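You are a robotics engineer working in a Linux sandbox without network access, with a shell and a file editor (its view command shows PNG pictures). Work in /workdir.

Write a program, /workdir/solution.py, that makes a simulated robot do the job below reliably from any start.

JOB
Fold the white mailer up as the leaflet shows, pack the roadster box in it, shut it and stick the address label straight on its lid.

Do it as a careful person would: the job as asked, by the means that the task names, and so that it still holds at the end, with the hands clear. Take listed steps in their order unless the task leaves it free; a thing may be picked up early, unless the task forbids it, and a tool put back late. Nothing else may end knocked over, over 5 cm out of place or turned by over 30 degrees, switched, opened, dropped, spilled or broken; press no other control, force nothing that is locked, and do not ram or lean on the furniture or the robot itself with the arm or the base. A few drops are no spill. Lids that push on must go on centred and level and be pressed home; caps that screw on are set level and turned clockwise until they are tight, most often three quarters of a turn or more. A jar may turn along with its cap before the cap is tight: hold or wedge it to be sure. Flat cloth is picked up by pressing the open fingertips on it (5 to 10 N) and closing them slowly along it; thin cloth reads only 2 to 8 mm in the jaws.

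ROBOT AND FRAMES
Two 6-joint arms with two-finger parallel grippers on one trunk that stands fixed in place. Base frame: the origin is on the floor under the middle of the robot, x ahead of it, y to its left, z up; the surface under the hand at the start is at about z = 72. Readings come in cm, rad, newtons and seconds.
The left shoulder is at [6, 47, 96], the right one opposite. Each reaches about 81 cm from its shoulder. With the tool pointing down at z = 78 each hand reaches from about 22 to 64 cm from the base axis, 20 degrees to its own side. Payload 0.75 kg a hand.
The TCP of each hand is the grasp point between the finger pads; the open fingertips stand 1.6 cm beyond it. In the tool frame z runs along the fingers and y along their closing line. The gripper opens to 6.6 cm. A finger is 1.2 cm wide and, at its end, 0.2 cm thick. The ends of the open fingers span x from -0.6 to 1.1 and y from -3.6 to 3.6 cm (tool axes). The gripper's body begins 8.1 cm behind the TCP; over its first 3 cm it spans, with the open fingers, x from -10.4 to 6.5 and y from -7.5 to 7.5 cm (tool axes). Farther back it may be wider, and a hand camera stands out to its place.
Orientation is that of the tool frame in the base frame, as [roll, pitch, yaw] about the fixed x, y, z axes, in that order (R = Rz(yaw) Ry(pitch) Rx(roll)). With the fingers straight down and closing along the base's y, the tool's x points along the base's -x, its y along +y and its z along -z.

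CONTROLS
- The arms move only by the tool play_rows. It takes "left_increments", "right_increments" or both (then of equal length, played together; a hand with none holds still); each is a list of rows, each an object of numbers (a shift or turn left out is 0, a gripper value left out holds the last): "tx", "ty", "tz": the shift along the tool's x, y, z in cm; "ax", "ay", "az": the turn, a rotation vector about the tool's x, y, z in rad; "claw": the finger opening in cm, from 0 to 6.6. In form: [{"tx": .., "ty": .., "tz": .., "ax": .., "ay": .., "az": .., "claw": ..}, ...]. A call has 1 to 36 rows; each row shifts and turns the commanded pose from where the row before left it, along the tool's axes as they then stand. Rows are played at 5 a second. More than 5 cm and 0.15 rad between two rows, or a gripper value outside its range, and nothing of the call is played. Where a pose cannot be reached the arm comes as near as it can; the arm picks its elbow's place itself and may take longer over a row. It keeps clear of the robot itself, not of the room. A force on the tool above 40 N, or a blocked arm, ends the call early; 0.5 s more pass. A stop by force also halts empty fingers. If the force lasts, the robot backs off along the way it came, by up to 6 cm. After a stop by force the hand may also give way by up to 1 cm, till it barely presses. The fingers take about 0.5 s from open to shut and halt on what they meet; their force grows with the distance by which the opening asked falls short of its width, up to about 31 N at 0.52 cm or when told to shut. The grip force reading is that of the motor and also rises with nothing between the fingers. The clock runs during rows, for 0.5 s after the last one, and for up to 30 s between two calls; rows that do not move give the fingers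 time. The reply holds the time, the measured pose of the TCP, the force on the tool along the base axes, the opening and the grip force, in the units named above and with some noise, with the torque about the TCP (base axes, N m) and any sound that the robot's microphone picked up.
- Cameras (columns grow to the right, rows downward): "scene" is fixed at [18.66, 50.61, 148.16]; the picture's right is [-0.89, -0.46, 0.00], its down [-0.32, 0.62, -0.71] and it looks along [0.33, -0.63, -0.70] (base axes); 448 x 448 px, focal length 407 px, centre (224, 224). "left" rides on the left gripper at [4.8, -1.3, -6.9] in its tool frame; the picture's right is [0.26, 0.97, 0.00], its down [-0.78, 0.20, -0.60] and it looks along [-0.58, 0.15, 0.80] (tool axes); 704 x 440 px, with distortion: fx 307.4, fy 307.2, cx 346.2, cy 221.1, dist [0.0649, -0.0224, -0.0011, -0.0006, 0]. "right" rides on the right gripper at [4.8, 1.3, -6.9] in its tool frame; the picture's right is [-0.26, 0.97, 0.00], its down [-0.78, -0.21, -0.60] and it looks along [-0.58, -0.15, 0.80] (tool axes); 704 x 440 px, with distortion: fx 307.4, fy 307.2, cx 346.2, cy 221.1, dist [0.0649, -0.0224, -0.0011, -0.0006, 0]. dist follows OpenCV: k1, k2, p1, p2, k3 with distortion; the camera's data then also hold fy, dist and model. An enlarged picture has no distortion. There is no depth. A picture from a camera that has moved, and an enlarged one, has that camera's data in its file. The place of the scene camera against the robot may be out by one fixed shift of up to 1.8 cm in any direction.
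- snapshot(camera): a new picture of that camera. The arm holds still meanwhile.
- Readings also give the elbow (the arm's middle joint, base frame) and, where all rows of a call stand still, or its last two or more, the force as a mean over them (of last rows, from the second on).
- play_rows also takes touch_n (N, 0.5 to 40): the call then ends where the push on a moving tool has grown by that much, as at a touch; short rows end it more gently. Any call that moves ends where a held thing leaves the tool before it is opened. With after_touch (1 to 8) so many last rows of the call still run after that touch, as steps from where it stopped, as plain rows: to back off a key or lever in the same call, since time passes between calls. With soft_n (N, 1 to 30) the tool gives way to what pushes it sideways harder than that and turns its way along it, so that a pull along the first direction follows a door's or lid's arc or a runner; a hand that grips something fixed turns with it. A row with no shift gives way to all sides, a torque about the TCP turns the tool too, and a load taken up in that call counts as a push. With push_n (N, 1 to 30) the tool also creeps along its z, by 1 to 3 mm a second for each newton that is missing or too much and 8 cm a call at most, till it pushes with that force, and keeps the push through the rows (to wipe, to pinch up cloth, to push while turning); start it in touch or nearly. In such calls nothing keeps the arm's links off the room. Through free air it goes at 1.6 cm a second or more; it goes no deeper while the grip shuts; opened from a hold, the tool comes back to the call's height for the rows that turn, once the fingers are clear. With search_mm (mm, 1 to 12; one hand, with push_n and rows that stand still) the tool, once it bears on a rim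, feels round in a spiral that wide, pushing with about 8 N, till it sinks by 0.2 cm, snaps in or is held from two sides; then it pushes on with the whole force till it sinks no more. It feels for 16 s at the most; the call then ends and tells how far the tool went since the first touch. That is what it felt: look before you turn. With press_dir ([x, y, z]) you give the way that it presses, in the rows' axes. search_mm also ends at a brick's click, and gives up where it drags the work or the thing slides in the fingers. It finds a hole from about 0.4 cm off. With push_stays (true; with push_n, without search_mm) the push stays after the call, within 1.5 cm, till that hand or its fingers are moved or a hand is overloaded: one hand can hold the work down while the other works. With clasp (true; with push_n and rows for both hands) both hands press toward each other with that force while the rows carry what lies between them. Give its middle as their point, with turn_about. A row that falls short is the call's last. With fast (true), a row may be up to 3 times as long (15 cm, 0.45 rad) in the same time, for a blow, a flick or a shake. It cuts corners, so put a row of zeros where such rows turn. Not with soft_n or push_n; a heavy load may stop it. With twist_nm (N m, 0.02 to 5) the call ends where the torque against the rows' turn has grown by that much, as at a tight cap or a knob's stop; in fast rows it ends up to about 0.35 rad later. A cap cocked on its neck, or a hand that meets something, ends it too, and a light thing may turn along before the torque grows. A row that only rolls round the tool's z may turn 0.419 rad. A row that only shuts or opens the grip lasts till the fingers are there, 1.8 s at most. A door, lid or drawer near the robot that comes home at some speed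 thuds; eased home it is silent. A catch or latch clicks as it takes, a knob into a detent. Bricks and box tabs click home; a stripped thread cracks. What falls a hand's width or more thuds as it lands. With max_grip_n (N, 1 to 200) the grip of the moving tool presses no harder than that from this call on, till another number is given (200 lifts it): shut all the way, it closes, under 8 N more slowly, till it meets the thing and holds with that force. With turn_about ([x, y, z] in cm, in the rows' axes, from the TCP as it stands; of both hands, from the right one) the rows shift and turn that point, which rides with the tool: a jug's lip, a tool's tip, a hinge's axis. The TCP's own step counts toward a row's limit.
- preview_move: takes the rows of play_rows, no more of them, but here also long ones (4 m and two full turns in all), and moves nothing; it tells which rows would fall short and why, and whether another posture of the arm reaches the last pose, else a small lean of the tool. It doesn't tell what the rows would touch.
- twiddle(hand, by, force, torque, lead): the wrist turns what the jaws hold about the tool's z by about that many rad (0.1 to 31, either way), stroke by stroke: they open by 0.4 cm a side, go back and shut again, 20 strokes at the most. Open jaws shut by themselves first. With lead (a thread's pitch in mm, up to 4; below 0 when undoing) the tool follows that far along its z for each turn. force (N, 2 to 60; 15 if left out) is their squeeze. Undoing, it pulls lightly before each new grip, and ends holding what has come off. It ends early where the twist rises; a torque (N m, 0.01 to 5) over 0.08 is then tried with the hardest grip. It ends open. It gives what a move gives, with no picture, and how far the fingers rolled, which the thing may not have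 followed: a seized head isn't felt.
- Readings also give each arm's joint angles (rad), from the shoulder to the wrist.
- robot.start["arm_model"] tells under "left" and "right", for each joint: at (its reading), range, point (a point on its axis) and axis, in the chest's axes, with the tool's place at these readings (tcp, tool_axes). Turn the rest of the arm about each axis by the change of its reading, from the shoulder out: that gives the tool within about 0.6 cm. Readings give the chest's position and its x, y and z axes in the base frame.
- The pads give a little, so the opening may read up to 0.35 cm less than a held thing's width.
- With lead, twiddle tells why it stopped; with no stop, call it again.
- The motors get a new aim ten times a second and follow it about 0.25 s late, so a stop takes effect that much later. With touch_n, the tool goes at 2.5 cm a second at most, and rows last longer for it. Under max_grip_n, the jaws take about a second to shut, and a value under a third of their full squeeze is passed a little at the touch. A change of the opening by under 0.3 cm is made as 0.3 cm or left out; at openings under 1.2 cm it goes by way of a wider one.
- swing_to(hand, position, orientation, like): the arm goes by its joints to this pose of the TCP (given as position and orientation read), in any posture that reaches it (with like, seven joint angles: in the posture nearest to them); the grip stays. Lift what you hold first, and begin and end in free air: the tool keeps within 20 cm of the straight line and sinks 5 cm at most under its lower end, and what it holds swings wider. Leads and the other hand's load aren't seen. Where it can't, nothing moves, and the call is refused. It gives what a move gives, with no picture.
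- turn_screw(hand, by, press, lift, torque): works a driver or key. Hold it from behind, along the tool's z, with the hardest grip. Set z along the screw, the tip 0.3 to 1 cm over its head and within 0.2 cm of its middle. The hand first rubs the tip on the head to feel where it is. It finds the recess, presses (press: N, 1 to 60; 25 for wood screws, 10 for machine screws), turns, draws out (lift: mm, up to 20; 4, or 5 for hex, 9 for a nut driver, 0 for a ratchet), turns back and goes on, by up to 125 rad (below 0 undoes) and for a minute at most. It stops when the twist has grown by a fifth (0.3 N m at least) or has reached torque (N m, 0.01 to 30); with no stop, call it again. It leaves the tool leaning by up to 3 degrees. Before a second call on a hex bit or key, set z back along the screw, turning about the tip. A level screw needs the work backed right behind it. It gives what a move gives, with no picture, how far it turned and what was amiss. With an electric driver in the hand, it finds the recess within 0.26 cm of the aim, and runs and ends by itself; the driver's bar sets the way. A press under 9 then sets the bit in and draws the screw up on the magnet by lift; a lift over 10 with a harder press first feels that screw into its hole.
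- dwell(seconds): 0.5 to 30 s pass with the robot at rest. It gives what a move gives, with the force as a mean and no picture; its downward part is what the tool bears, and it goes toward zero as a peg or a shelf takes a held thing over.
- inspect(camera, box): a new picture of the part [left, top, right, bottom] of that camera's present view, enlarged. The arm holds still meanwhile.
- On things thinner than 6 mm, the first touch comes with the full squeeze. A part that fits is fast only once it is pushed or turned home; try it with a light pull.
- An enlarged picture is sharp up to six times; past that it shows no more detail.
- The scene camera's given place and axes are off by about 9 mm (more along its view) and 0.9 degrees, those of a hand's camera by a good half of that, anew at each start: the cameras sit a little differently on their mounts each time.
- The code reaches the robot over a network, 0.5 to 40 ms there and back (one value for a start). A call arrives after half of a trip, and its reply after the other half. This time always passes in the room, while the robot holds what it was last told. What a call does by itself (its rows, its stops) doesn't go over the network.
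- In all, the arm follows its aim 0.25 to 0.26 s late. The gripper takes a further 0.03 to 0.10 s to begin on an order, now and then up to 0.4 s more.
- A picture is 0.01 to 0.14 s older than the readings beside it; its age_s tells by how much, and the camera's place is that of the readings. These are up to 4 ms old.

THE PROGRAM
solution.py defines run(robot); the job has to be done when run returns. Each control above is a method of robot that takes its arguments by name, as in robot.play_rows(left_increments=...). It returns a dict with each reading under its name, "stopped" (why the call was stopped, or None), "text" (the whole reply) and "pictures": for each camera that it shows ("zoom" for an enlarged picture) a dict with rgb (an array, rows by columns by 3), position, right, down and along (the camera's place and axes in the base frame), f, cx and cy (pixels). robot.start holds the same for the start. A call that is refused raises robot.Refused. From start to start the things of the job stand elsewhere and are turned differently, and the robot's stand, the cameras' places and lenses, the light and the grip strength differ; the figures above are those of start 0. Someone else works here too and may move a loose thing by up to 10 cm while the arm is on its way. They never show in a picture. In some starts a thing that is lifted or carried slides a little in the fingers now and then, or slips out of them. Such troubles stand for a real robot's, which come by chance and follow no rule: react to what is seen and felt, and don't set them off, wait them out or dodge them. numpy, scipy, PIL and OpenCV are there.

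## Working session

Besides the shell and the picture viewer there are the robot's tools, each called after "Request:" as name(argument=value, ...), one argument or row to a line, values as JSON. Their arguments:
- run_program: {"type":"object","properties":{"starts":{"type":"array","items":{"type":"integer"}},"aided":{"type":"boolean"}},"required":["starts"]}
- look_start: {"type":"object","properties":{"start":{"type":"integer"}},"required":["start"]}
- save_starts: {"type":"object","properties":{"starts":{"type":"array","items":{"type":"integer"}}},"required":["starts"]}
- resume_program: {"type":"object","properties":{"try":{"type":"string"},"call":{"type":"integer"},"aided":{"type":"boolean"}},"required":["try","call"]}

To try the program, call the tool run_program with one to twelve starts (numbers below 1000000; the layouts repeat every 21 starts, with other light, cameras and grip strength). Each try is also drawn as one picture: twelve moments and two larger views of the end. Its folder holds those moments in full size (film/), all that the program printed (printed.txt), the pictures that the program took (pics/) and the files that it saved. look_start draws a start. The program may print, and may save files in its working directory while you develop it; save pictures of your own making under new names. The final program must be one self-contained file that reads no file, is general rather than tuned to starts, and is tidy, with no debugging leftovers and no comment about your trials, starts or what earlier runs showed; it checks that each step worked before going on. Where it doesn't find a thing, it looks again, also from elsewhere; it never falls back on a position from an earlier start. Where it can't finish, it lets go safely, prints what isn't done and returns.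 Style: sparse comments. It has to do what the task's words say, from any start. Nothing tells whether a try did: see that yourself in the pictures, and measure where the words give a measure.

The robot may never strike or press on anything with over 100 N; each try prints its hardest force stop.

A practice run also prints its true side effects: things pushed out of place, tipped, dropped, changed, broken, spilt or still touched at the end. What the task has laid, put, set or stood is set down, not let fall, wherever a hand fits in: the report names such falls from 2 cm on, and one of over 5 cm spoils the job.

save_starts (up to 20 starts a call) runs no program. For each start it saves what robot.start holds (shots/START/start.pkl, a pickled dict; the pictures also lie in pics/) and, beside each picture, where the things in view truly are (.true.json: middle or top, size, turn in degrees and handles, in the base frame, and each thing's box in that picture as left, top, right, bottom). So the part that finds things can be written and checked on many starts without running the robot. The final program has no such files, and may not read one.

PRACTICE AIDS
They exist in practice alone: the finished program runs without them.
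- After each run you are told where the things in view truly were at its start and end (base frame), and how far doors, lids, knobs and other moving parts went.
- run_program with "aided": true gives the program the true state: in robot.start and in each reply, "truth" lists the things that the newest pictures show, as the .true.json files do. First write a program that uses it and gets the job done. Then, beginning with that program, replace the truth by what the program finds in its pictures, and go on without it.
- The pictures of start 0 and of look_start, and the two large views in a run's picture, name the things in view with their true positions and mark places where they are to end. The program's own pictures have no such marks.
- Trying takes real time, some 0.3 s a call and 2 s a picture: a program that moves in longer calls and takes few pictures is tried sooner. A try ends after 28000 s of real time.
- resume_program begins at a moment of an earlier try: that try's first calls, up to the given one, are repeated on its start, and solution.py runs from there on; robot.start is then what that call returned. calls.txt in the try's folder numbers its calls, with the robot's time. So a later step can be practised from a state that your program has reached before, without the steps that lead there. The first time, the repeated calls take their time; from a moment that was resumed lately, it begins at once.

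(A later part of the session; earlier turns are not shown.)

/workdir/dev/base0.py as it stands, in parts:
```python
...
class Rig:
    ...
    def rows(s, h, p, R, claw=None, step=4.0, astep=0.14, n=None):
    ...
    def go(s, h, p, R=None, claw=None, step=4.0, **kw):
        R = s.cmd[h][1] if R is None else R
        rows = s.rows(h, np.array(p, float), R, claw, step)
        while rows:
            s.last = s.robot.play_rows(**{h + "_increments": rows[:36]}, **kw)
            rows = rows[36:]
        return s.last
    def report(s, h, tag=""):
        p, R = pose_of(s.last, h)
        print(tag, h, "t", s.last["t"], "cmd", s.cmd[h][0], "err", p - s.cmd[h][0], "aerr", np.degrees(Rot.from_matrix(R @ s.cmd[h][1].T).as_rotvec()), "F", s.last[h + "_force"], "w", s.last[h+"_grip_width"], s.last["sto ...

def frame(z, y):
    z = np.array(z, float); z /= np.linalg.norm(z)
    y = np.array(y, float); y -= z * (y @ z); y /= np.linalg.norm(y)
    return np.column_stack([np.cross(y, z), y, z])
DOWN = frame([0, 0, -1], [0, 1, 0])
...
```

Request:
run_program(
  starts=[8],
)

```text
start 8: the program ran to its end; ended at 10 s after 15 calls; force stops 0; side effects: none; picture: runs/004_start8/film.png
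truly, at the start (base frame, cm): white mailer middle [37.9, -1.5, 72.1], turned -85.0 degrees; roadster box middle [53.6, 31.9, 73.7], turned 41.0 degrees; white mailer inside top [38.3, -1.5, 72.3], turned -85.0 degrees; address label middle [52.9, -34.6, 79.5], turned -79.0 degrees; white mailer left outer wall middle [36.9, 9.7, 72.1], turned to -0.0 degrees (shut 90.0, open 0.0); white mailer left wall top middle [36.6, 12.4, 72.1], turned to 0.0 degrees (shut 90.0, open 0.0); white mailer left front ear middle [29.4, 8.5, 72.1], turned to -0.0 degrees (shut 90.0, open 0.0); white mailer left inner wall middle [36.4, 15.1, 72.1], turned to 0.0 degrees (shut 90.0, open 0.0); white mailer left back ear middle [44.4, 9.9, 72.1], turned to 0.0 degrees (shut 90.0, open 0.0); white mailer right front ear middle [31.3, -12.9, 72.1], turned to -0.0 degrees (shut 90.0, open 0.0); white mailer front wall middle [30.3, -2.2, 72.1], turned to 0.0 degrees (shut 90.0, open 0.0); white mailer right outer wall middle [38.9, -12.7, 72.1], turned to -0.0 degrees (shut 90.0, open 0.0); white mailer right wall top middle [39.1, -15.4, 72.1], turned to 0.0 degrees (shut 90.0, open 0.0); white mailer right inner wall middle [39.4, -18.1, 72.1], turned to 0.0 degrees (shut 90.0, open 0.0); white mailer back wall middle [45.5, -0.8, 72.1], turned to -0.0 degrees (shut 90.0, open 0.0); white mailer left lid wing middle [52.2, 9.2, 72.1], turned to 0.0 degrees (shut 90.0, open 0.0)
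truly, at the end (base frame, cm): white mailer middle [37.9, -1.5, 72.1], turned -85.0 degrees; roadster box middle [53.6, 31.9, 73.7], turned 41.0 degrees; white mailer inside top [38.3, -1.5, 72.3], turned -85.0 degrees; address label middle [52.9, -34.6, 79.5], turned -79.0 degrees; white mailer right front ear middle [31.3, -12.9, 72.1], turned to -0.0 degrees (shut 90.0, open 0.0); white mailer front wall middle [30.3, -2.2, 72.1], turned to 0.0 degrees (shut 90.0, open 0.0); white mailer right outer wall middle [38.9, -12.7, 72.1], turned to -0.0 degrees (shut 90.0, open 0.0); white mailer right wall top middle [39.1, -15.4, 72.1], turned to 0.0 degrees (shut 90.0, open 0.0); white mailer right inner wall middle [39.4, -18.1, 72.1], turned to 0.0 degrees (shut 90.0, open 0.0); white mailer left front ear middle [29.4, 8.5, 72.1], turned to -0.0 degrees (shut 90.0, open 0.0); white mailer right back ear middle [46.3, -11.5, 72.1], turned to 0.0 degrees (shut 90.0, open 0.0); white mailer left outer wall middle [36.9, 9.7, 72.1], turned to -0.0 degrees (shut 90.0, open 0.0); white mailer back wall middle [45.5, -0.8, 72.1], turned to -0.0 degrees (shut 90.0, open 0.0); white mailer left wall top middle [36.6, 12.4, 72.1], turned to 0.0 degrees (shut 90.0, open 0.0); white mailer left inner wall middle [36.4, 15.1, 72.1], turned to 0.0 degrees (shut 90.0, open 0.0); white mailer left back ear middle [44.4, 9.9, 72.1], turned to 0.0 degrees (shut 90.0, open 0.0)
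truly, parts that move: white mailer left outer wall turns from 90 (shut) to 0 (open) degrees: -0 at the start, -0 to -0 on the way, -0 at the end; white mailer left wall top turns from 90 (shut) to 0 (open) degrees: 0 at the start, 0 to 0 on the way, 0 at the end; white mailer left front ear turns from 90 (shut) to 0 (open) degrees: -0 at the start, -0 to -0 on the way, -0 at the end; white mailer left inner wall turns from 90 (shut) to 0 (open) degrees: 0 at the start, 0 to 0 on the way, 0 at the end; white mailer left back ear turns from 90 (shut) to 0 (open) degrees: 0 at the start, 0 to 0 on the way, 0 at the end; white mailer right front ear turns from 90 (shut) to 0 (open) degrees: -0 at the start, -0 to -0 on the way, -0 at the end; white mailer front wall turns from 90 (shut) to 0 (open) degrees: 0 at the start, 0 to 0 on the way, 0 at the end; white mailer right outer wall turns from 90 (shut) to 0 (open) degrees: -0 at the start, -0 to -0 on the way, -0 at the end
 right t 9.7 cmd [ 20. -10.  98.] err [ 0.26  0.16 -0.67] aerr [-1.01  0.17  0.09] F [2.8, 6.1, 0.9] w 6.61 None
```

```bash
cd /workdir/runs/004_start8; python3 -c "
from PIL import Image
W=Image.new('RGB',(1408,1320))
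for n,f in enumerate(['a1','a2','a3','a4','b1','b2']): 
    im=Image.open(f+'.png'); print(im.size); W.paste(im.rotate(180),((n%2)*704,(n//2)*440))
W.save('/workdir/v/a.png')"
```

```text
(704, 442)
(704, 442)
(704, 442)
(704, 442)
(704, 442)
(704, 442)
```

View /workdir/v/a.png

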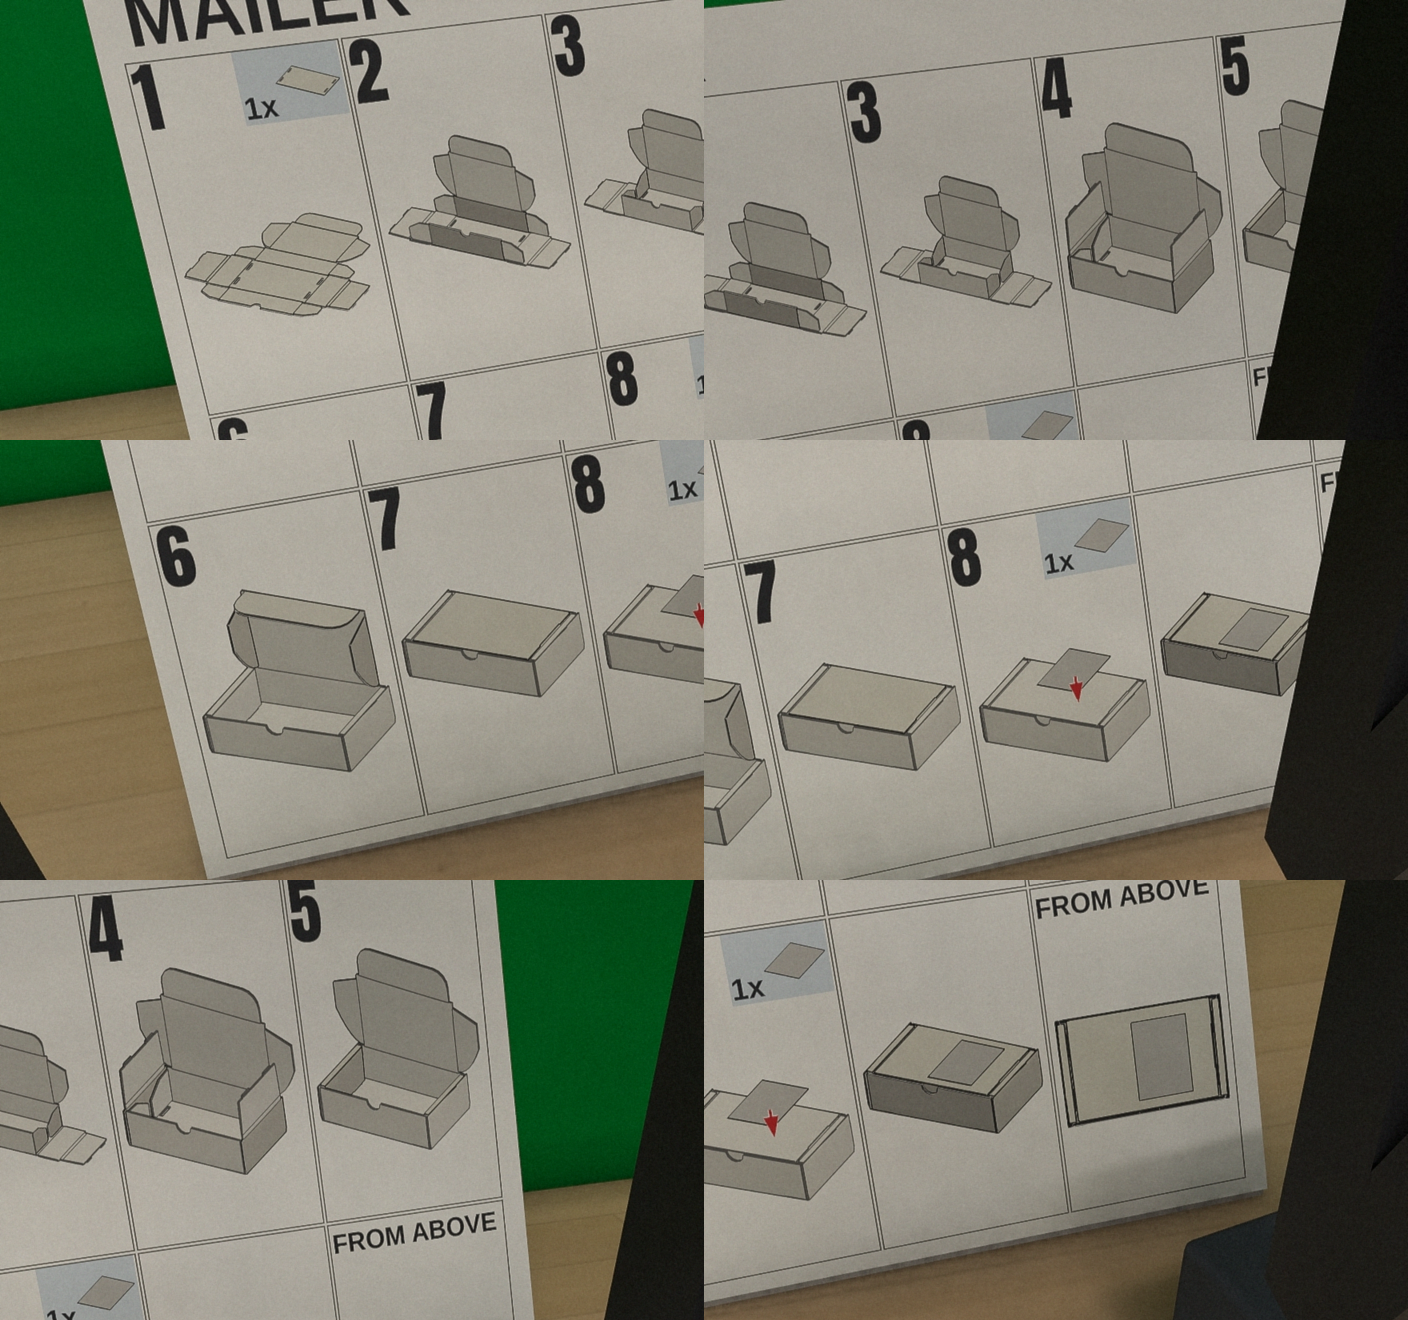

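```bash
cd /workdir; cat > dev/rect.py <<'EOF'
import numpy as np, cv2, pickle, json, sys
from PIL import Image
def proj(pic, P):
    d = P - np.array(pic["position"])
    x, y, z = d @ np.array(pic["right"]), d @ np.array(pic["down"]), d @ np.array(pic["along"])
    x, y = x / z, y / z
    if pic.get("dist") is not None:
        k1, k2, p1, p2, k3 = pic["dist"]; r2 = x * x + y * y
        k = 1 + k1 * r2 + k2 * r2 * r2 + k3 * r2 ** 3
        x, y = x * k + 2 * p1 * x * y + p2 * (r2 + 2 * x * x), y * k + p1 * (r2 + 2 * y * y) + 2 * p2 * x * y
    return np.stack([pic["f"] * x + pic["cx"], pic.get("fy", pic["f"]) * y + pic["cy"]], -1)
def load(path):
    pic = json.load(open(path + ".json")); pic["rgb"] = np.array(Image.open(path + ".png").convert("RGB")); return pic
def rect(pic, c, yaw, z, ur=(-22, 22), vr=(-13, 27), s=25):
    a = np.radians(yaw); U = np.array([np.cos(a), np.sin(a), 0]); V = np.array([-np.sin(a), np.cos(a), 0])
    u, v = np.meshgrid(np.arange(ur[0], ur[1], 1 / s), np.arange(vr[1], vr[0], -1 / s))
    P = np.array([c[0], c[1], z]) + u[..., None] * U + v[..., None] * V
    q = proj(pic, P).astype(np.float32)
    return cv2.remap(pic["rgb"], q[..., 0] - .5, q[..., 1] - .5, cv2.INTER_CUBIC)
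EOF
cd dev; python3 -c "
from rect import *
pic=load('../runs/002_start8/pics/006_zoom')
im=rect(pic,[37.9,-1.5],-85,72.3)
for u in range(-20,22,5):
    cv2.line(im,((u+22)*25,0),((u+22)*25,1000),(255,0,0),1)
for v in range(-10,27,5):
    cv2.line(im,(0,(27-v)*25),(1100,(27-v)*25),(255,0,0),1)
Image.fromarray(im).save('../v/a.png')
W=Image.new('RGB',(1408,888))
W.paste(Image.open('../runs/004_start8/c.png'),(0,0));W.paste(Image.open('../runs/004_start8/d.png'),(704,0))
for n,f in enumerate(['feeder','grip','blank']):W.paste(Image.open('../runs/002_start8/'+f+'.png'),(448*n,440))
W.save('../v/b.png')
"
```

```text
(no output)
```

View /workdir/v/a.png

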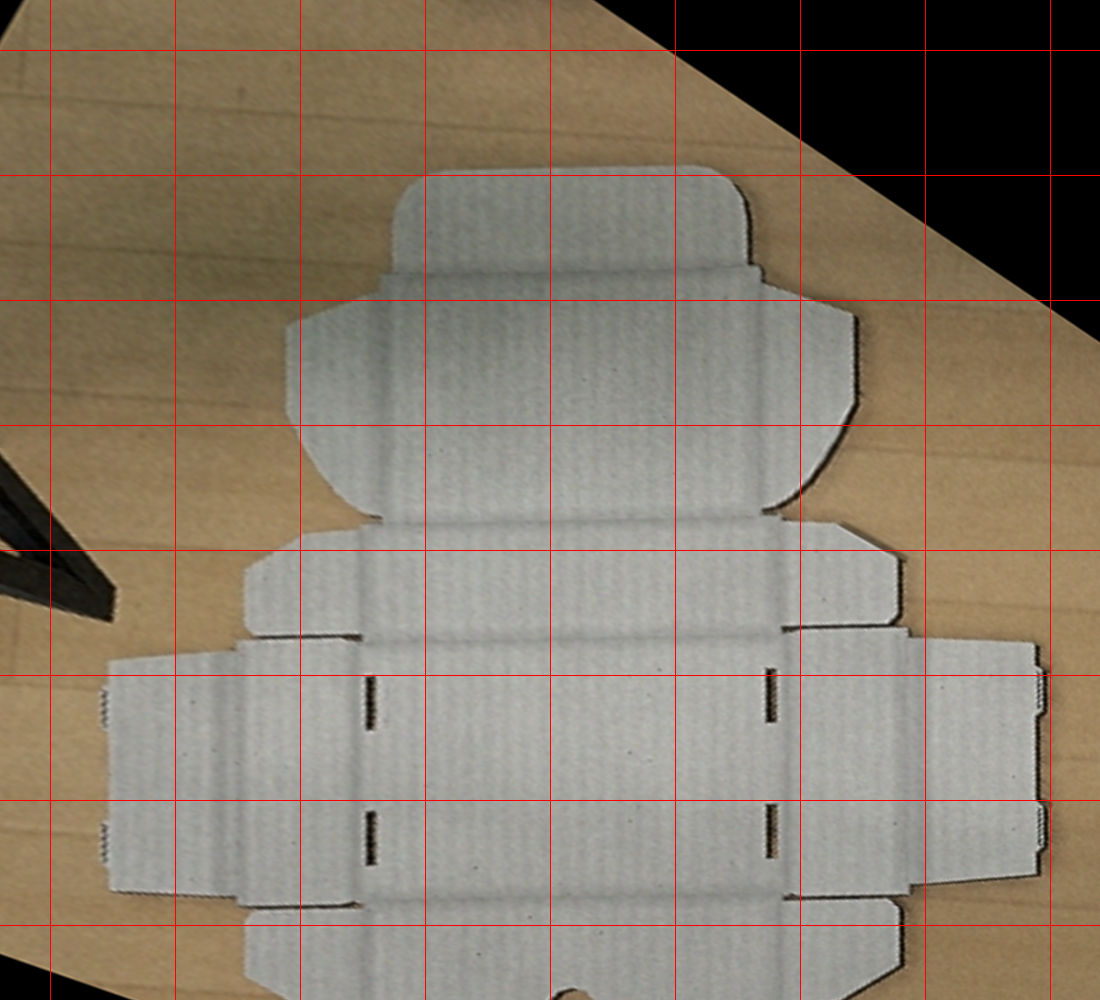

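View /workdir/v/b.png

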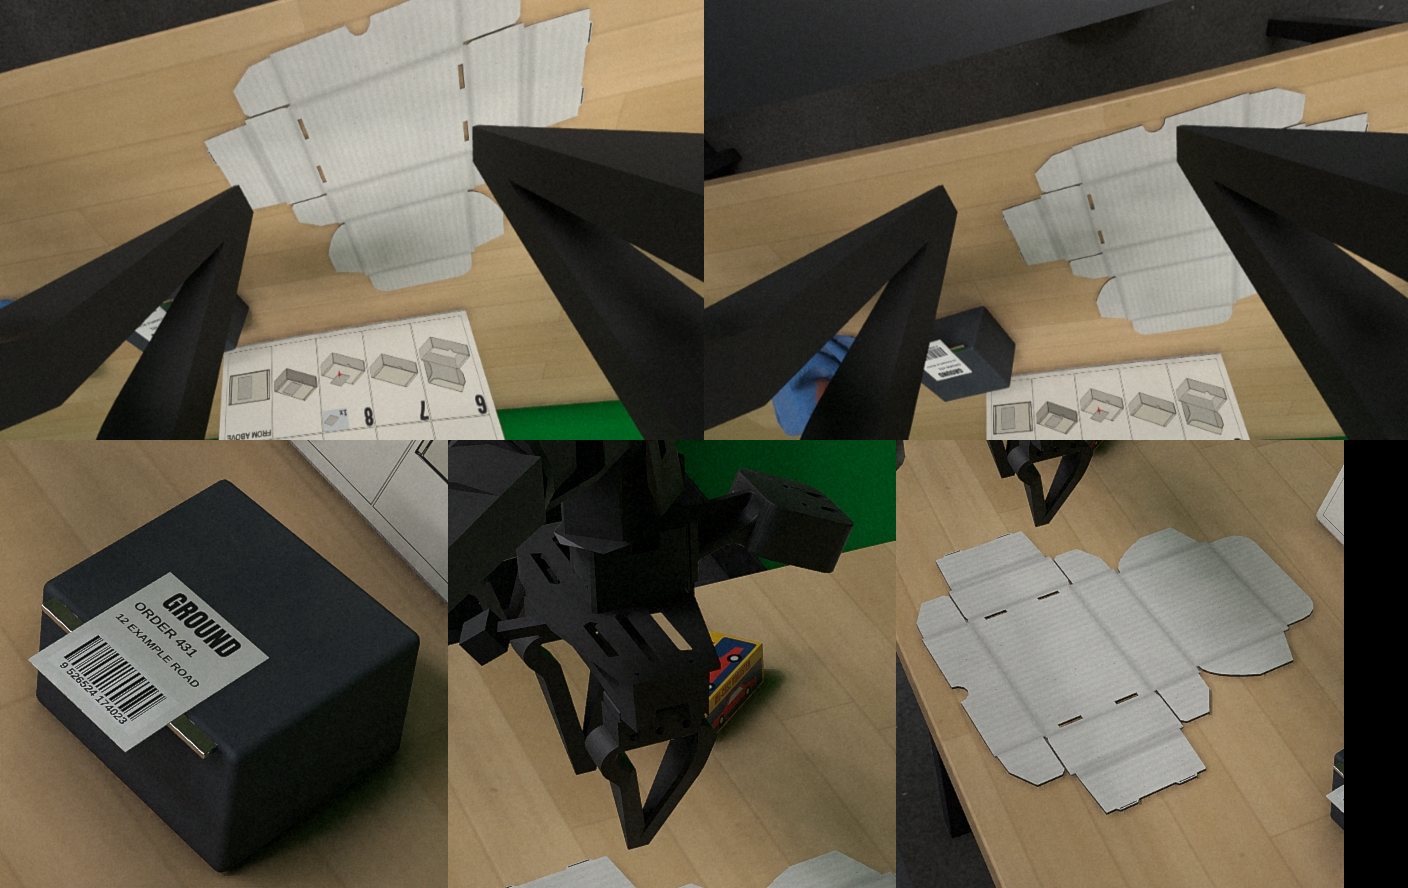

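```bash
cd /workdir; cat > dev/e1.py <<'EOF'
def proj(pic, P):
    d = P - np.array(pic["position"])
    x, y, z = d @ np.array(pic["right"]), d @ np.array(pic["down"]), d @ np.array(pic["along"])
    return np.array([pic["f"] * x / z + pic["cx"], pic["f"] * y / z + pic["cy"]])
def run(robot):
    g = Rig(robot)
    sc = robot.start["pictures"]["scene"]
    def z(name, cam, box=None):
        r = robot.inspect(camera=cam, box=box) if box else robot.snapshot(camera=cam)
        pic = r["pictures"]["zoom" if box else cam]
        Image.fromarray(pic["rgb"]).save(name + ".png")
        pickle.dump((pic, g.last), open(name + ".pkl", "wb"))
        return r
    def zs(name, P, w=55):
        c = proj(sc, P); z(name, "scene", [int(c[0]-w), int(c[1]-w), int(c[0]+w), int(c[1]+w)])
    r = g.go("left", [35, 35, 105])
    P = np.array([42, -12, 84.])
    v = P + [0, 0, 8] - sc["position"]; v /= np.linalg.norm(v)
    zt = np.array([0, 0, -1.]); zt -= v * (zt @ v); zt /= np.linalg.norm(zt)
    zt = Rot.from_rotvec(v * 0.0).apply(zt)
    P = np.array([32, -18, 86.])
    for n, (yy, c) in enumerate([(v, 6.6), (np.cross(zt, v), 6.6), (np.cross(zt, v), 0)]):
        if n and yy[0] > 0: yy = -yy
        R = frame(zt, yy)
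        print(robot.preview_move(right_increments=Rig.rows(type("o",(),{"cmd":dict(g.cmd)})(), "right", P, R))["text"])
        g.go("right", P, R, claw=c); g.report("right")
        zs(f"g{n}", P - 7 * zt)
    g.go("right", [35, -25, 80], DOWN, claw=0); g.report("right")
    r = g.go("right", [35, -25, 70], DOWN, touch_n=4); g.report("right"); print(r["text"])
    r = robot.play_rows(right_increments=[{}]*3); print(r["right_position"], r["right_force"])
    r = robot.play_rows(right_increments=[{"tz":-2}]); print(r["right_position"], r["right_force"])
    r = robot.play_rows(right_increments=[{"tz":1}]); print(r["right_position"], r["right_force"])
    r = robot.play_rows(right_increments=[{}]*8, push_n=4); print(r["text"])
    for i in range(4):
        r = robot.play_rows(right_increments=[{"tz":0.3},{},{}]); print(r["right_position"], r["right_force"], r["right_orientation"])
    r = robot.play_rows(right_increments=[{"tz":-4}]); print(r["right_position"], r["right_force"])
    for i in range(6):
        r = robot.play_rows(right_increments=[{"ty":0.3},{},{}]); print(r["right_position"], r["right_force"], r["right_orientation"])
    for i in range(6):
        r = robot.play_rows(right_increments=[{"tx":0.3},{},{}]); print(r["right_position"], r["right_force"], r["right_orientation"])
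    for i in range(6):
        r = robot.play_rows(right_increments=[{"tx":-0.3},{},{}]); print(r["right_position"], r["right_force"], r["right_orientation"])
    for i in range(6):
        r = robot.play_rows(right_increments=[{"tz":-0.3},{},{}]); print(r["right_position"], r["right_force"], r["right_orientation"])
    print(list(r))
EOF
cat dev/base0.py dev/e1.py > solution.py
```

```text
(no output)
```

Request:
run_program(
  starts=[8],
)

```text
start 8: the program ran to its end; ended at 52 s after 45 calls; force stops 0; side effects: none; picture: runs/005_start8/film.png
truly, at the start (base frame, cm): white mailer middle [37.9, -1.5, 72.1], turned -85.0 degrees; roadster box middle [53.6, 31.9, 73.7], turned 41.0 degrees; white mailer inside top [38.3, -1.5, 72.3], turned -85.0 degrees; address label middle [52.9, -34.6, 79.5], turned -79.0 degrees; white mailer left outer wall middle [36.9, 9.7, 72.1], turned to -0.0 degrees (shut 90.0, open 0.0); white mailer left wall top middle [36.6, 12.4, 72.1], turned to 0.0 degrees (shut 90.0, open 0.0); white mailer left front ear middle [29.4, 8.5, 72.1], turned to -0.0 degrees (shut 90.0, open 0.0); white mailer left inner wall middle [36.4, 15.1, 72.1], turned to 0.0 degrees (shut 90.0, open 0.0); white mailer left back ear middle [44.4, 9.9, 72.1], turned to 0.0 degrees (shut 90.0, open 0.0); white mailer right front ear middle [31.3, -12.9, 72.1], turned to -0.0 degrees (shut 90.0, open 0.0); white mailer front wall middle [30.3, -2.2, 72.1], turned to 0.0 degrees (shut 90.0, open 0.0); white mailer right outer wall middle [38.9, -12.7, 72.1], turned to -0.0 degrees (shut 90.0, open 0.0); white mailer right wall top middle [39.1, -15.4, 72.1], turned to 0.0 degrees (shut 90.0, open 0.0); white mailer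 right inner wall middle [39.4, -18.1, 72.1], turned to 0.0 degrees (shut 90.0, open 0.0); white mailer back wall middle [45.5, -0.8, 72.1], turned to -0.0 degrees (shut 90.0, open 0.0); white mailer left lid wing middle [52.2, 9.2, 72.1], turned to 0.0 degrees (shut 90.0, open 0.0)
truly, at the end (base frame, cm): white mailer middle [37.9, -1.5, 72.1], turned -85.0 degrees; roadster box middle [53.6, 31.9, 73.7], turned 41.0 degrees; white mailer inside top [38.3, -1.5, 72.3], turned -85.0 degrees; address label middle [52.9, -34.6, 79.5], turned -79.0 degrees; white mailer right inner wall middle [39.4, -18.1, 72.1], turned to 0.0 degrees (shut 90.0, open 0.0); white mailer right wall top middle [39.1, -15.4, 72.1], turned to 0.0 degrees (shut 90.0, open 0.0); white mailer right front ear middle [31.3, -12.9, 72.1], turned to -0.0 degrees (shut 90.0, open 0.0); white mailer right outer wall middle [38.9, -12.7, 72.1], turned to -0.0 degrees (shut 90.0, open 0.0); white mailer right back ear middle [46.3, -11.5, 72.1], turned to 0.0 degrees (shut 90.0, open 0.0); white mailer front wall middle [30.3, -2.2, 72.1], turned to 0.0 degrees (shut 90.0, open 0.0); white mailer right lid wing middle [53.9, -9.5, 72.1], turned to 0.0 degrees (shut 90.0, open 0.0); label feeder middle [57.1, -33.7, 75.7], turned -79.0 degrees; white mailer back wall middle [45.5, -0.8, 72.1], turned to -0.0 degrees (shut 90.0, open 0.0); white mailer lid middle [53.0, -0.2, 72.1], turned to -0.0 degrees (shut 90.0, open 0.0); white mailer left front ear middle [29.4, 8.5, 72.1], turned to -0.0 degrees (shut 90.0, open 0.0); white mailer left outer wall middle [36.9, 9.7, 72.1], turned to -0.0 degrees (shut 90.0, open 0.0)
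truly, parts that move: white mailer left outer wall turns from 90 (shut) to 0 (open) degrees: -0 at the start, -0 to -0 on the way, -0 at the end; white mailer left wall top turns from 90 (shut) to 0 (open) degrees: 0 at the start, 0 to 0 on the way, 0 at the end; white mailer left front ear turns from 90 (shut) to 0 (open) degrees: -0 at the start, -0 to -0 on the way, -0 at the end; white mailer left inner wall turns from 90 (shut) to 0 (open) degrees: 0 at the start, 0 to 0 on the way, 0 at the end; white mailer left back ear turns from 90 (shut) to 0 (open) degrees: 0 at the start, 0 to 0 on the way, 0 at the end; white mailer right front ear turns from 90 (shut) to 0 (open) degrees: -0 at the start, -0 to -0 on the way, -0 at the end; white mailer front wall turns from 90 (shut) to 0 (open) degrees: 0 at the start, 0 to 0 on the way, 0 at the end; white mailer right outer wall turns from 90 (shut) to 0 (open) degrees: -0 at the start, -0 to -0 on the way, -0 at the end
bow: [22.11, -34.71, 118.89]
right joints allow a turn about the tool's z of: [2.443, -3.665]
chest position: [0.01, 0.01, 96.01]
chest axes: [[1.0, 0.0, 0.0], [0.0, 1.0, 0.0], [0.0, 0.0, 1.0]]
[35.16, -24.76, 73.43] [-2.9, -2.8, 10.9] [3.136, 0.009, -3.138]
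[35.17, -24.76, 73.42] [-6.6, -5.0, 18.2] [3.136, 0.009, -3.138]
[35.18, -24.76, 73.41] [-9.2, -7.5, 27.7] [3.136, 0.009, -3.138]
[35.19, -24.76, 73.4] [-11.6, -10.2, 35.6] [3.135, 0.011, -3.138]
[34.86, -24.94, 75.14] [3.4, 2.5, -2.7]
[34.69, -24.9, 75.2] [0.5, -0.5, -2.5] [-3.133, -0.01, -3.138]
[34.59, -24.73, 75.25] [-1.6, -1.5, -1.7] [-3.133, -0.012, -3.14]
[34.73, -24.33, 75.43] [-1.9, -2.4, -2.7] [-3.135, -0.009, -3.14]
[34.81, -23.96, 75.64] [-2.8, -0.9, -0.8] [-3.138, -0.009, 3.141]
[34.85, -23.58, 75.77] [-2.4, -3.2, 0.0] [-3.14, -0.005, -3.138]
[34.89, -23.33, 75.88] [-3.0, -3.2, -0.6] [3.141, -0.003, -3.136]
[34.83, -23.2, 75.89] [0.2, -0.6, -0.8] [3.141, -0.003, -3.138]
[34.6, -23.11, 75.82] [2.5, 2.1, -1.2] [3.141, -0.003, -3.138]
[34.22, -23.15, 75.68] [3.5, 2.4, -0.5] [-3.138, -0.007, -3.138]
[33.86, -23.19, 75.52] [3.6, 3.5, -2.8] [-3.135, -0.011, -3.138]
[33.47, -23.31, 75.33] [4.3, 3.0, -2.5] [-3.131, -0.014, -3.138]
[33.14, -23.32, 75.21] [3.8, 2.7, -1.8] [-3.129, -0.016, -3.138]
[33.14, -23.32, 75.23] [1.6, 1.7, -2.0] [-3.131, -0.016, -3.138]
[33.38, -23.3, 75.34] [-1.5, -1.3, -1.3] [-3.133, -0.014, -3.14]
[33.78, -23.28, 75.51] [-3.0, -2.0, -1.2] [-3.135, -0.01, -3.14]
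[34.14, -23.22, 75.69] [-2.9, -1.8, -0.7] [-3.138, -0.007, -3.14]
[34.44, -23.18, 75.82] [-3.2, -2.1, 0.5] [-3.14, -0.005, -3.14]
[34.87, -23.12, 76.0] [-2.4, -2.1, 0.2] [3.14, 0.0, -3.14]
[34.82, -23.16, 76.02] [-1.7, -1.7, -0.4] [-3.141, -0.004, -3.14]
[34.68, -23.28, 76.06] [-1.2, -1.4, -2.1] [-3.136, -0.011, -3.14]
[34.55, -23.39, 76.08] [-1.9, 0.0, -2.8] [-3.131, -0.017, -3.14]
[34.51, -23.43, 76.12] [-0.6, 0.3, -4.0] [-3.128, -0.021, -3.14]
[34.51, -23.43, 76.37] [0.8, 0.5, -4.4] [-3.127, -0.023, -3.14]
[34.49, -23.41, 76.64] [0.0, -0.2, -3.8] [-3.126, -0.023, -3.14]
['stopped', 'text', 't', 'left_position', 'left_orientation', 'left_force', 'left_mean force', 'left_moment', 'left_grip_width', 'left_gripper_force', 'left_joint angles', 'left_elbow', 'right_position', 'right_orientation', 'right_force', 'right_mean force', 'right_moment', 'right_grip_width', 'right_gripper_force', 'right_joint angles', 'right_elbow', "right joints allow a turn about the tool's z of", 'chest position', 'chest axes', 'pictures']
```

```bash
cd /workdir/runs/005_start8; cat printed.txt | grep -v -E "^(left_|chest)"; python3 -c "
from PIL import Image
import numpy as np
W=Image.new('RGB',(1800,600))
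for n in range(3): 
    im=np.array(Image.open(f'g{n}.png').resize((600,600),Image.BICUBIC))/255.
    W.paste(Image.fromarray((im**0.55*255).astype('uint8')),(600*n,0))
W.save('/workdir/v/a.png')"
```

```text
every row is in reach
 right t 3.7 cmd [ 32. -18.  86.] err [-0.13  0.1   0.4 ] aerr [ 0.87 -0.04  0.35] F [-4.9, -6.4, 0.8] w 6.61 None
every row is in reach
 right t 6.9 cmd [ 32. -18.  86.] err [0.01 0.05 0.31] aerr [ 0.32 -0.41 -0.23] F [-3.4, -3.8, 0.2] w 6.61 None
every row is in reach
 right t 8.2 cmd [ 32. -18.  86.] err [0.01 0.08 0.28] aerr [ 0.25 -0.28 -0.13] F [-1.3, -1.3, 0.1] w 0.0 None
 right t 10.9 cmd [ 35. -25.  80.] err [-0.26  0.11 -0.6 ] aerr [-0.61  1.09  0.5 ] F [4.1, 3.9, -3.4] w 0.0 None
 right t 14.8 cmd [ 35. -25.  70.] err [0.13 0.25 3.45] aerr [ 0.49 -0.29  0.21] F [-0.5, 0.7, 7.9] w 0.0 stopped in row 3 (right hand): the force on the tool changed by as much as was asked; the commanded pose now lies on the row's line, as far along as the tool got
t: 14.8
right_position: [35.13, -24.75, 73.45]
right_orientation: [3.133, 0.005, -3.138]
right_force: [-0.5, 0.7, 7.9]
right_moment: [-0.03, 0.02, 0.02]
right_grip_width: 0.0
right_gripper_force: 25.7
right_joint angles: [0.651, 0.536, 0.0, 2.042, 0.007, 0.557, 0.641]
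right_elbow: [22.31, -34.59, 118.8]
right joints allow a turn about the tool's z of: [2.443, -3.665]
stopped in row 3 (right hand): the force on the tool changed by as much as was asked; the commanded pose now lies on the row's line, as far along as the tool got
[35.12, -24.74, 73.45] [1.6, 1.1, 1.5]
[34.85, -24.95, 74.65] [2.9, 2.0, -4.2]
[35.06, -24.77, 74.65] [-0.2, 0.2, 1.2]
t: 19.6
right_position: [35.16, -24.69, 73.62]
right_orientation: [3.134, 0.009, -3.138]
right_force: [-0.5, -0.1, 2.9]
right_mean force: [-0.44, -0.28, 2.17]
right_moment: [-0.09, 0.13, -0.02]
right_grip_width: 0.0
right_gripper_force: 26.4
right_joint angles: [0.653, 0.531, 0.0, 2.042, 0.0, 0.559, 0.648]
right_elbow: [22.11, -34.71, 118.89]
right joints allow a turn about the tool's z of: [2.443, -3.665]
[35.16, -24.76, 73.43] [-2.9, -2.8, 10.9] [3.136, 0.009, -3.138]
[35.17, -24.76, 73.42] [-6.6, -5.0, 18.2] [3.136, 0.009, -3.138]
[35.18, -24.76, 73.41] [-9.2, -7.5, 27.7] [3.136, 0.009, -3.138]
[35.19, -24.76, 73.4] [-11.6, -10.2, 35.6] [3.135, 0.011, -3.138]
[34.86, -24.94, 75.14] [3.4, 2.5, -2.7]
[34.69, -24.9, 75.2] [0.5, -0.5, -2.5] [-3.133, -0.01, -3.138]
[34.59, -24.73, 75.25] [-1.6, -1.5, -1.7] [-3.133, -0.012, -3.14]
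[34.73, -24.33, 75.43] [-1.9, -2.4, -2.7] [-3.135, -0.009, -3.14]
[34.81, -23.96, 75.64] [-2.8, -0.9, -0.8] [-3.138, -0.009, 3.141]
[34.85, -23.58, 75.77] [-2.4, -3.2, 0.0] [-3.14, -0.005, -3.138]
[34.89, -23.33, 75.88] [-3.0, -3.2, -0.6] [3.141, -0.003, -3.136]
[34.83, -23.2, 75.89] [0.2, -0.6, -0.8] [3.141, -0.003, -3.138]
[34.6, -23.11, 75.82] [2.5, 2.1, -1.2] [3.141, -0.003, -3.138]
[34.22, -23.15, 75.68] [3.5, 2.4, -0.5] [-3.138, -0.007, -3.138]
[33.86, -23.19, 75.52] [3.6, 3.5, -2.8] [-3.135, -0.011, -3.138]
[33.47, -23.31, 75.33] [4.3, 3.0, -2.5] [-3.131, -0.014, -3.138]
[33.14, -23.32, 75.21] [3.8, 2.7, -1.8] [-3.129, -0.016, -3.138]
[33.14, -23.32, 75.23] [1.6, 1.7, -2.0] [-3.131, -0.016, -3.138]
[33.38, -23.3, 75.34] [-1.5, -1.3, -1.3] [-3.133, -0.014, -3.14]
[33.78, -23.28, 75.51] [-3.0, -2.0, -1.2] [-3.135, -0.01, -3.14]
[34.14, -23.22, 75.69] [-2.9, -1.8, -0.7] [-3.138, -0.007, -3.14]
[34.44, -23.18, 75.82] [-3.2, -2.1, 0.5] [-3.14, -0.005, -3.14]
[34.87, -23.12, 76.0] [-2.4, -2.1, 0.2] [3.14, 0.0, -3.14]
[34.82, -23.16, 76.02] [-1.7, -1.7, -0.4] [-3.141, -0.004, -3.14]
[34.68, -23.28, 76.06] [-1.2, -1.4, -2.1] [-3.136, -0.011, -3.14]
[34.55, -23.39, 76.08] [-1.9, 0.0, -2.8] [-3.131, -0.017, -3.14]
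[34.51, -23.43, 76.12] [-0.6, 0.3, -4.0] [-3.128, -0.021, -3.14]
[34.51, -23.43, 76.37] [0.8, 0.5, -4.4] [-3.127, -0.023, -3.14]
[34.49, -23.41, 76.64] [0.0, -0.2, -3.8] [-3.126, -0.023, -3.14]
['stopped', 'text', 't', 'left_position', 'left_orientation', 'left_force', 'left_mean force', 'left_moment', 'left_grip_width', 'left_gripper_force', 'left_joint angles', 'left_elbow', 'right_position', 'right_orientation', 'right_force', 'right_mean force', 'right_moment', 'right_grip_width', 'right_gripper_force', 'right_joint angles', 'right_elbow', "right joints allow a turn about the tool's z of", 'chest position', 'chest axes', 'pictures']
```

View /workdir/v/a.png

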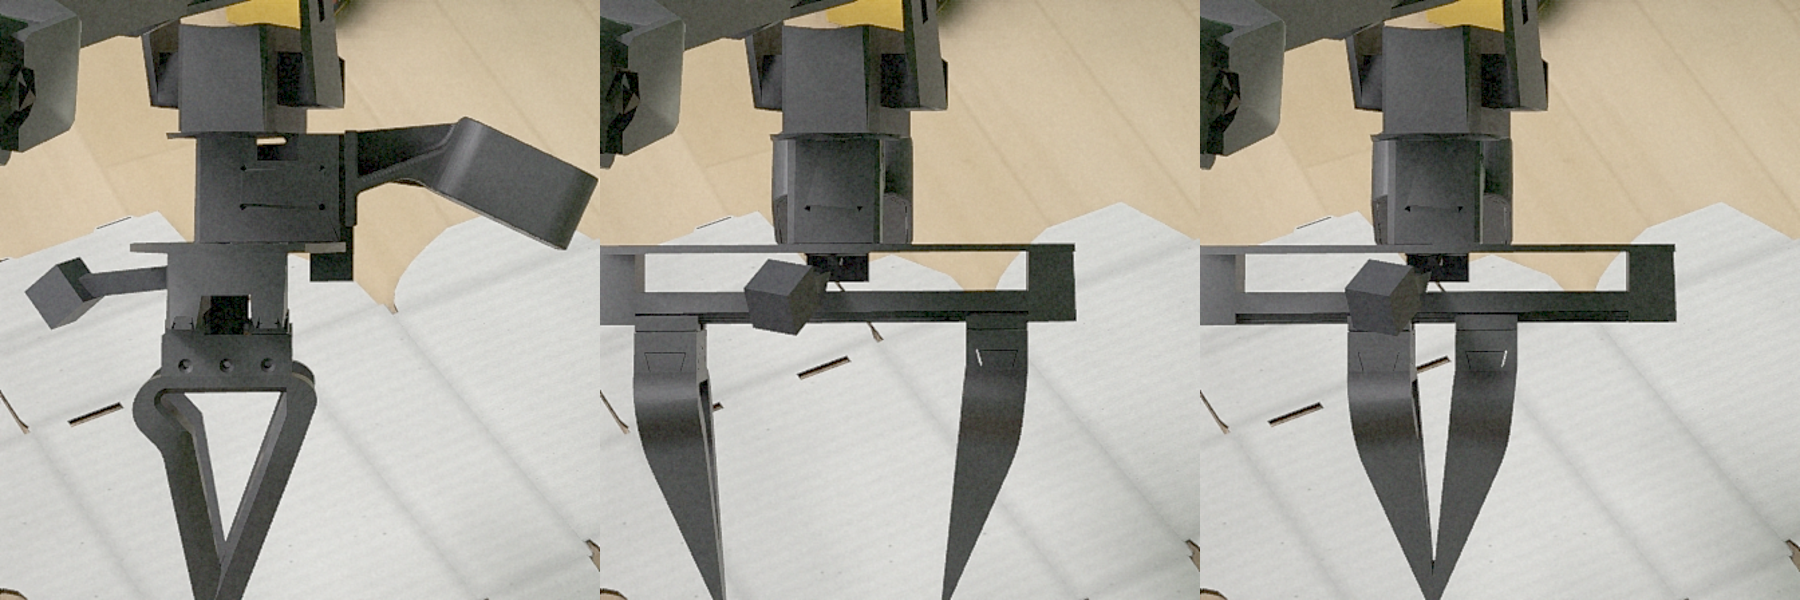

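```bash
cd /workdir; cat > dev/kin.py <<'EOF'
import numpy as np, cv2, json, pickle, time
from scipy.spatial.transform import Rotation as Rot
from PIL import Image
np.set_printoptions(precision=2, suppress=True, linewidth=200)

def rx(a): return Rot.from_rotvec([np.radians(a), 0, 0]).as_matrix()
def ry(a): return Rot.from_rotvec([0, np.radians(a), 0]).as_matrix()
def rz(a): return Rot.from_rotvec([0, 0, np.radians(a)]).as_matrix()
def unit(v): v = np.array(v, float); return v / np.linalg.norm(v)
def frame(z, y):
    z = unit(z); y = np.array(y, float); y = unit(y - z * (y @ z))
    return np.column_stack([np.cross(y, z), y, z])
DOWN = frame([0, 0, -1], [0, 1, 0])
FLANGE = ry(-90) @ DOWN
SIDE = {"left": -1, "right": 1}
UPPER, BEND, FORE, HAND = np.hypot(30, 5.955), np.arctan2(5.955, 30), 30.0, 20.0
def shoulder(h): return np.array([6, -47 * SIDE[h], 96.0])
def fk(h, q):
    s = SIDE[h]; d = np.degrees(q)
    Z = rz(s * d[0]); pitch = q[1] + q[2] - np.pi / 2
    w = shoulder(h) + Z @ [UPPER * np.sin(q[1] + BEND) + FORE * np.cos(pitch), 0, UPPER * np.cos(q[1] + BEND) - FORE * np.sin(pitch)]
    R = Z @ ry(np.degrees(pitch)) @ rx(s * d[3]) @ ry(d[4]) @ rx(s * d[5]) @ FLANGE
    return w + HAND * R[:, 2], R
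def wrap(a): return (a + np.pi) % (2 * np.pi) - np.pi
def ik(h, p, R, near):
    s = SIDE[h]
    w = p - HAND * R[:, 2] - shoulder(h)
    yaw = np.arctan2(w[1], w[0]); r = np.hypot(w[0], w[1]); D = np.hypot(r, w[2])
    if D > UPPER + FORE - 0.05: return None
    a = np.arccos((UPPER ** 2 + D * D - FORE ** 2) / (2 * UPPER * D)); b = np.arccos((FORE ** 2 + D * D - UPPER ** 2) / (2 * FORE * D))
    el = np.arctan2(w[2], r)
    q1 = np.pi / 2 - el - a - BEND; pitch = b - el
    W = (rz(np.degrees(yaw)) @ ry(np.degrees(pitch))).T @ R @ FLANGE.T
    best = None
    for k in (1, -1):
        q5 = k * np.arccos(np.clip(W[0, 0], -1, 1))
        q = np.array([s * yaw, q1, pitch + np.pi / 2 - q1, s * np.arctan2(k * W[1, 0], -k * W[2, 0]), q5, s * np.arctan2(k * W[0, 1], k * W[0, 2])])
        q[[3, 5]] = near[[3, 5]] + wrap(q[[3, 5]] - near[[3, 5]])
        if best is None or np.abs(q - near).sum() < np.abs(best - near).sum(): best = q
    return best
def joints(r, h): return np.delete(np.array(r[h + "_joint angles"], float), 2)
def pose_of(r, h): return np.array(r[h + "_position"], float), Rot.from_euler("xyz", r[h + "_orientation"]).as_matrix()
def angle(R): return np.degrees(np.linalg.norm(Rot.from_matrix(R).as_rotvec()))
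EOF
cd dev; python3 -c "
from kin import *
for i in range(0,20,3):
  d=pickle.load(open(f'../shots/{i}/start.pkl','rb'))
  for h in SIDE:
    p,R=pose_of(d,h); q=joints(d,h); p2,R2=fk(h,q); print(h,p2-p,angle(R2.T@R), ik(h,p,R,q)-q, end=' ')
    c=d['pictures'][h]; print(R.T@(c['position']-p), R.T@c['along'], c['f'],c['cx'],c['cy'],c['dist'])
"
cat > e1.py <<'EOF'
def run(robot):
    rng = np.random.default_rng(1)
    T = {t["name"]: t for t in robot.start["truth"]}
    M = np.array(T["white mailer"]["centre"])
    cmd = {h: pose_of(robot.start, h) for h in SIDE}
    qn = {h: joints(robot.start, h) for h in SIDE}
    log = []
    def go(h, p, R, claw=6.6):
        p0, R0 = cmd[h]
        rv = Rot.from_matrix(R0.T @ R).as_rotvec()
        n = max(1, int(np.ceil(max(np.linalg.norm(p - p0) / 3.5, np.linalg.norm(rv) / .13))))
        rows = []; qs = []; q = qn[h]
        for i in range(n):
            Ri = R0 @ Rot.from_rotvec(rv * i / n).as_matrix()
            t = Ri.T @ (p - p0) / n
            rows.append(dict(zip(("tx", "ty", "tz", "ax", "ay", "az", "claw"), map(float, [*t, *(rv / n), claw]))))
            q2 = ik(h, p0 + (p - p0) * (i + 1) / n, R0 @ Rot.from_rotvec(rv * (i + 1) / n).as_matrix(), q)
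            if q2 is None or np.abs(q2 - q).max() > 0.45 or np.abs(q2[[3, 5]]).max() > 2.8 or abs(q2[4]) > 1.7: return False
            q = q2; qs.append(q)
        r = robot.play_rows(**{h + "_increments": rows})
        cmd[h] = (p, R); qn[h] = q
        r2 = robot.dwell(seconds=0.5)
        log.append(dict(h=h, qs=qs, p=p, R=R, r=r, r2=r2))
        return True
    for h in ("right", "left"):
        o = "left" if h == "right" else "right"
        go(o, np.array([30, -40. * SIDE[o], 100]), DOWN)
        k = 0
        for tr in range(3000):
            R = Rot.from_rotvec(np.radians([rng.uniform(-25, 55) * SIDE[h], rng.uniform(-35, 45), 0])).as_matrix() @ rz(rng.uniform(-60, 130) * SIDE[h]) @ DOWN
            tgt = M + [rng.uniform(-2, 6), rng.uniform(-5, 5), 0]
            look = R @ unit([-0.45, -0.12 * SIDE[h], 0.88])
            if look[2] > -0.55 or R[2, 2] > -0.6: continue
            p = tgt - look * rng.uniform(17, 30) - R @ [4.8, 1.3 * SIDE[h], -6.9]
            if p[2] < 80 or p[0] < 24 or (p - 15 * R[:, 2])[0] < 22 or p[0] > 52: continue
            if not go(h, p, R): continue
            log[-1]["pic"] = robot.snapshot(camera=h)["pictures"][h]
            for j in range(1): go(h, p + rng.normal(0, 0.5, 3), Rot.from_rotvec(rng.normal(0, 0.02, 3)).as_matrix() @ R)
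            k += 1
            if k == 22: break
        go(h, cmd[h][0] + [0, 0, 5], cmd[h][1])
        print(go(h, np.array([32, -25. * SIDE[h], 95]), DOWN))
    pickle.dump((robot.start, log), open("log.pkl", "wb"))
EOF
cat kin.py e1.py > ../solution.py
```

```text
left [ 0.02  0.02 -0.02] 0.08791437350855154 [ 0. -0. -0.  0.  0.  0.] [ 4.72 -1.2  -6.96] [-0.58  0.15  0.8 ] 307.4 346.2 221.1 [ 0.06 -0.02 -0.   -0.    0.  ]
right [-0.04 -0.04 -0.06] 0.1560496343040592 [-0. -0. -0.  0. -0. -0.] [ 4.79  1.31 -6.92] [-0.58 -0.15  0.8 ] 307.4 346.2 221.1 [ 0.06 -0.02 -0.   -0.    0.  ]
left [-0.04 -0.04 -0.05] 0.18302483012341206 [-0. -0. -0. -0.  0.  0.] [ 4.72 -1.12 -7.03] [-0.58  0.15  0.8 ] 307.4 346.2 221.1 [ 0.06 -0.02 -0.   -0.    0.  ]
right [-0.03 -0.03 -0.05] 0.13597169472073506 [ 0.  0. -0. -0.  0.  0.] [ 4.78  1.32 -6.91] [-0.58 -0.15  0.8 ] 307.4 346.2 221.1 [ 0.06 -0.02 -0.   -0.    0.  ]
left [-0.    0.   -0.01] 0.06779088509532678 [-0.  0. -0.  0.  0.  0.] [ 4.83 -1.37 -6.98] [-0.58  0.15  0.8 ] 307.4 346.2 221.1 [ 0.06 -0.02 -0.   -0.    0.  ]
right [-0.06 -0.   -0.05] 0.05112332751560243 [-0.  0. -0.  0.  0. -0.] [ 4.75  1.23 -6.91] [-0.58 -0.15  0.8 ] 307.4 346.2 221.1 [ 0.06 -0.02 -0.   -0.    0.  ]
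left [ 0.02  0.02 -0.03] 0.08269240363641295 [-0. -0.  0.  0.  0. -0.] [ 4.9  -1.26 -6.98] [-0.57  0.15  0.8 ] 307.4 346.2 221.1 [ 0.06 -0.02 -0.   -0.    0.  ]
right [-0.01 -0.01  0.  ] 0.0315743385399561 [ 0.  0. -0. -0.  0.  0.] [ 4.84  1.26 -6.94] [-0.58 -0.15  0.8 ] 307.4 346.2 221.1 [ 0.06 -0.02 -0.   -0.    0.  ]
left [ 0.04  0.   -0.02] 0.11189696038000486 [ 0. -0.  0. -0. -0.  0.] [ 4.87 -1.26 -7.02] [-0.58  0.15  0.8 ] 307.4 346.2 221.1 [ 0.06 -0.02 -0.   -0.    0.  ]
right [-0.04  0.01 -0.07] 0.2163820838006518 [ 0. -0. -0. -0. -0.  0.] [ 4.8   1.22 -6.92] [-0.58 -0.15  0.8 ] 307.4 346.2 221.1 [ 0.06 -0.02 -0.   -0.    0.  ]
left [-0.01  0.03 -0.08] 0.10400290750791338 [ 0. -0. -0.  0.  0. -0.] [ 4.89 -1.23 -6.99] [-0.58  0.15  0.8 ] 307.4 346.2 221.1 [ 0.06 -0.02 -0.   -0.    0.  ]
right [-0.   -0.04 -0.03] 0.06465059822900085 [ 0. -0. -0. -0.  0.  0.] [ 4.81  1.25 -6.91] [-0.58 -0.15  0.8 ] 307.4 346.2 221.1 [ 0.06 -0.02 -0.   -0.    0.  ]
left [ 0.03 -0.01  0.03] 0.08344744306578587 [ 0. -0.  0. -0. -0. -0.] [ 4.86 -1.32 -7.01] [-0.58  0.15  0.8 ] 307.4 346.2 221.1 [ 0.06 -0.02 -0.   -0.    0.  ]
right [-0.03  0.01 -0.01] 0.06564285115738683 [-0.  0. -0. -0.  0. -0.] [ 4.81  1.24 -6.91] [-0.58 -0.15  0.8 ] 307.4 346.2 221.1 [ 0.06 -0.02 -0.   -0.    0.  ]
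```

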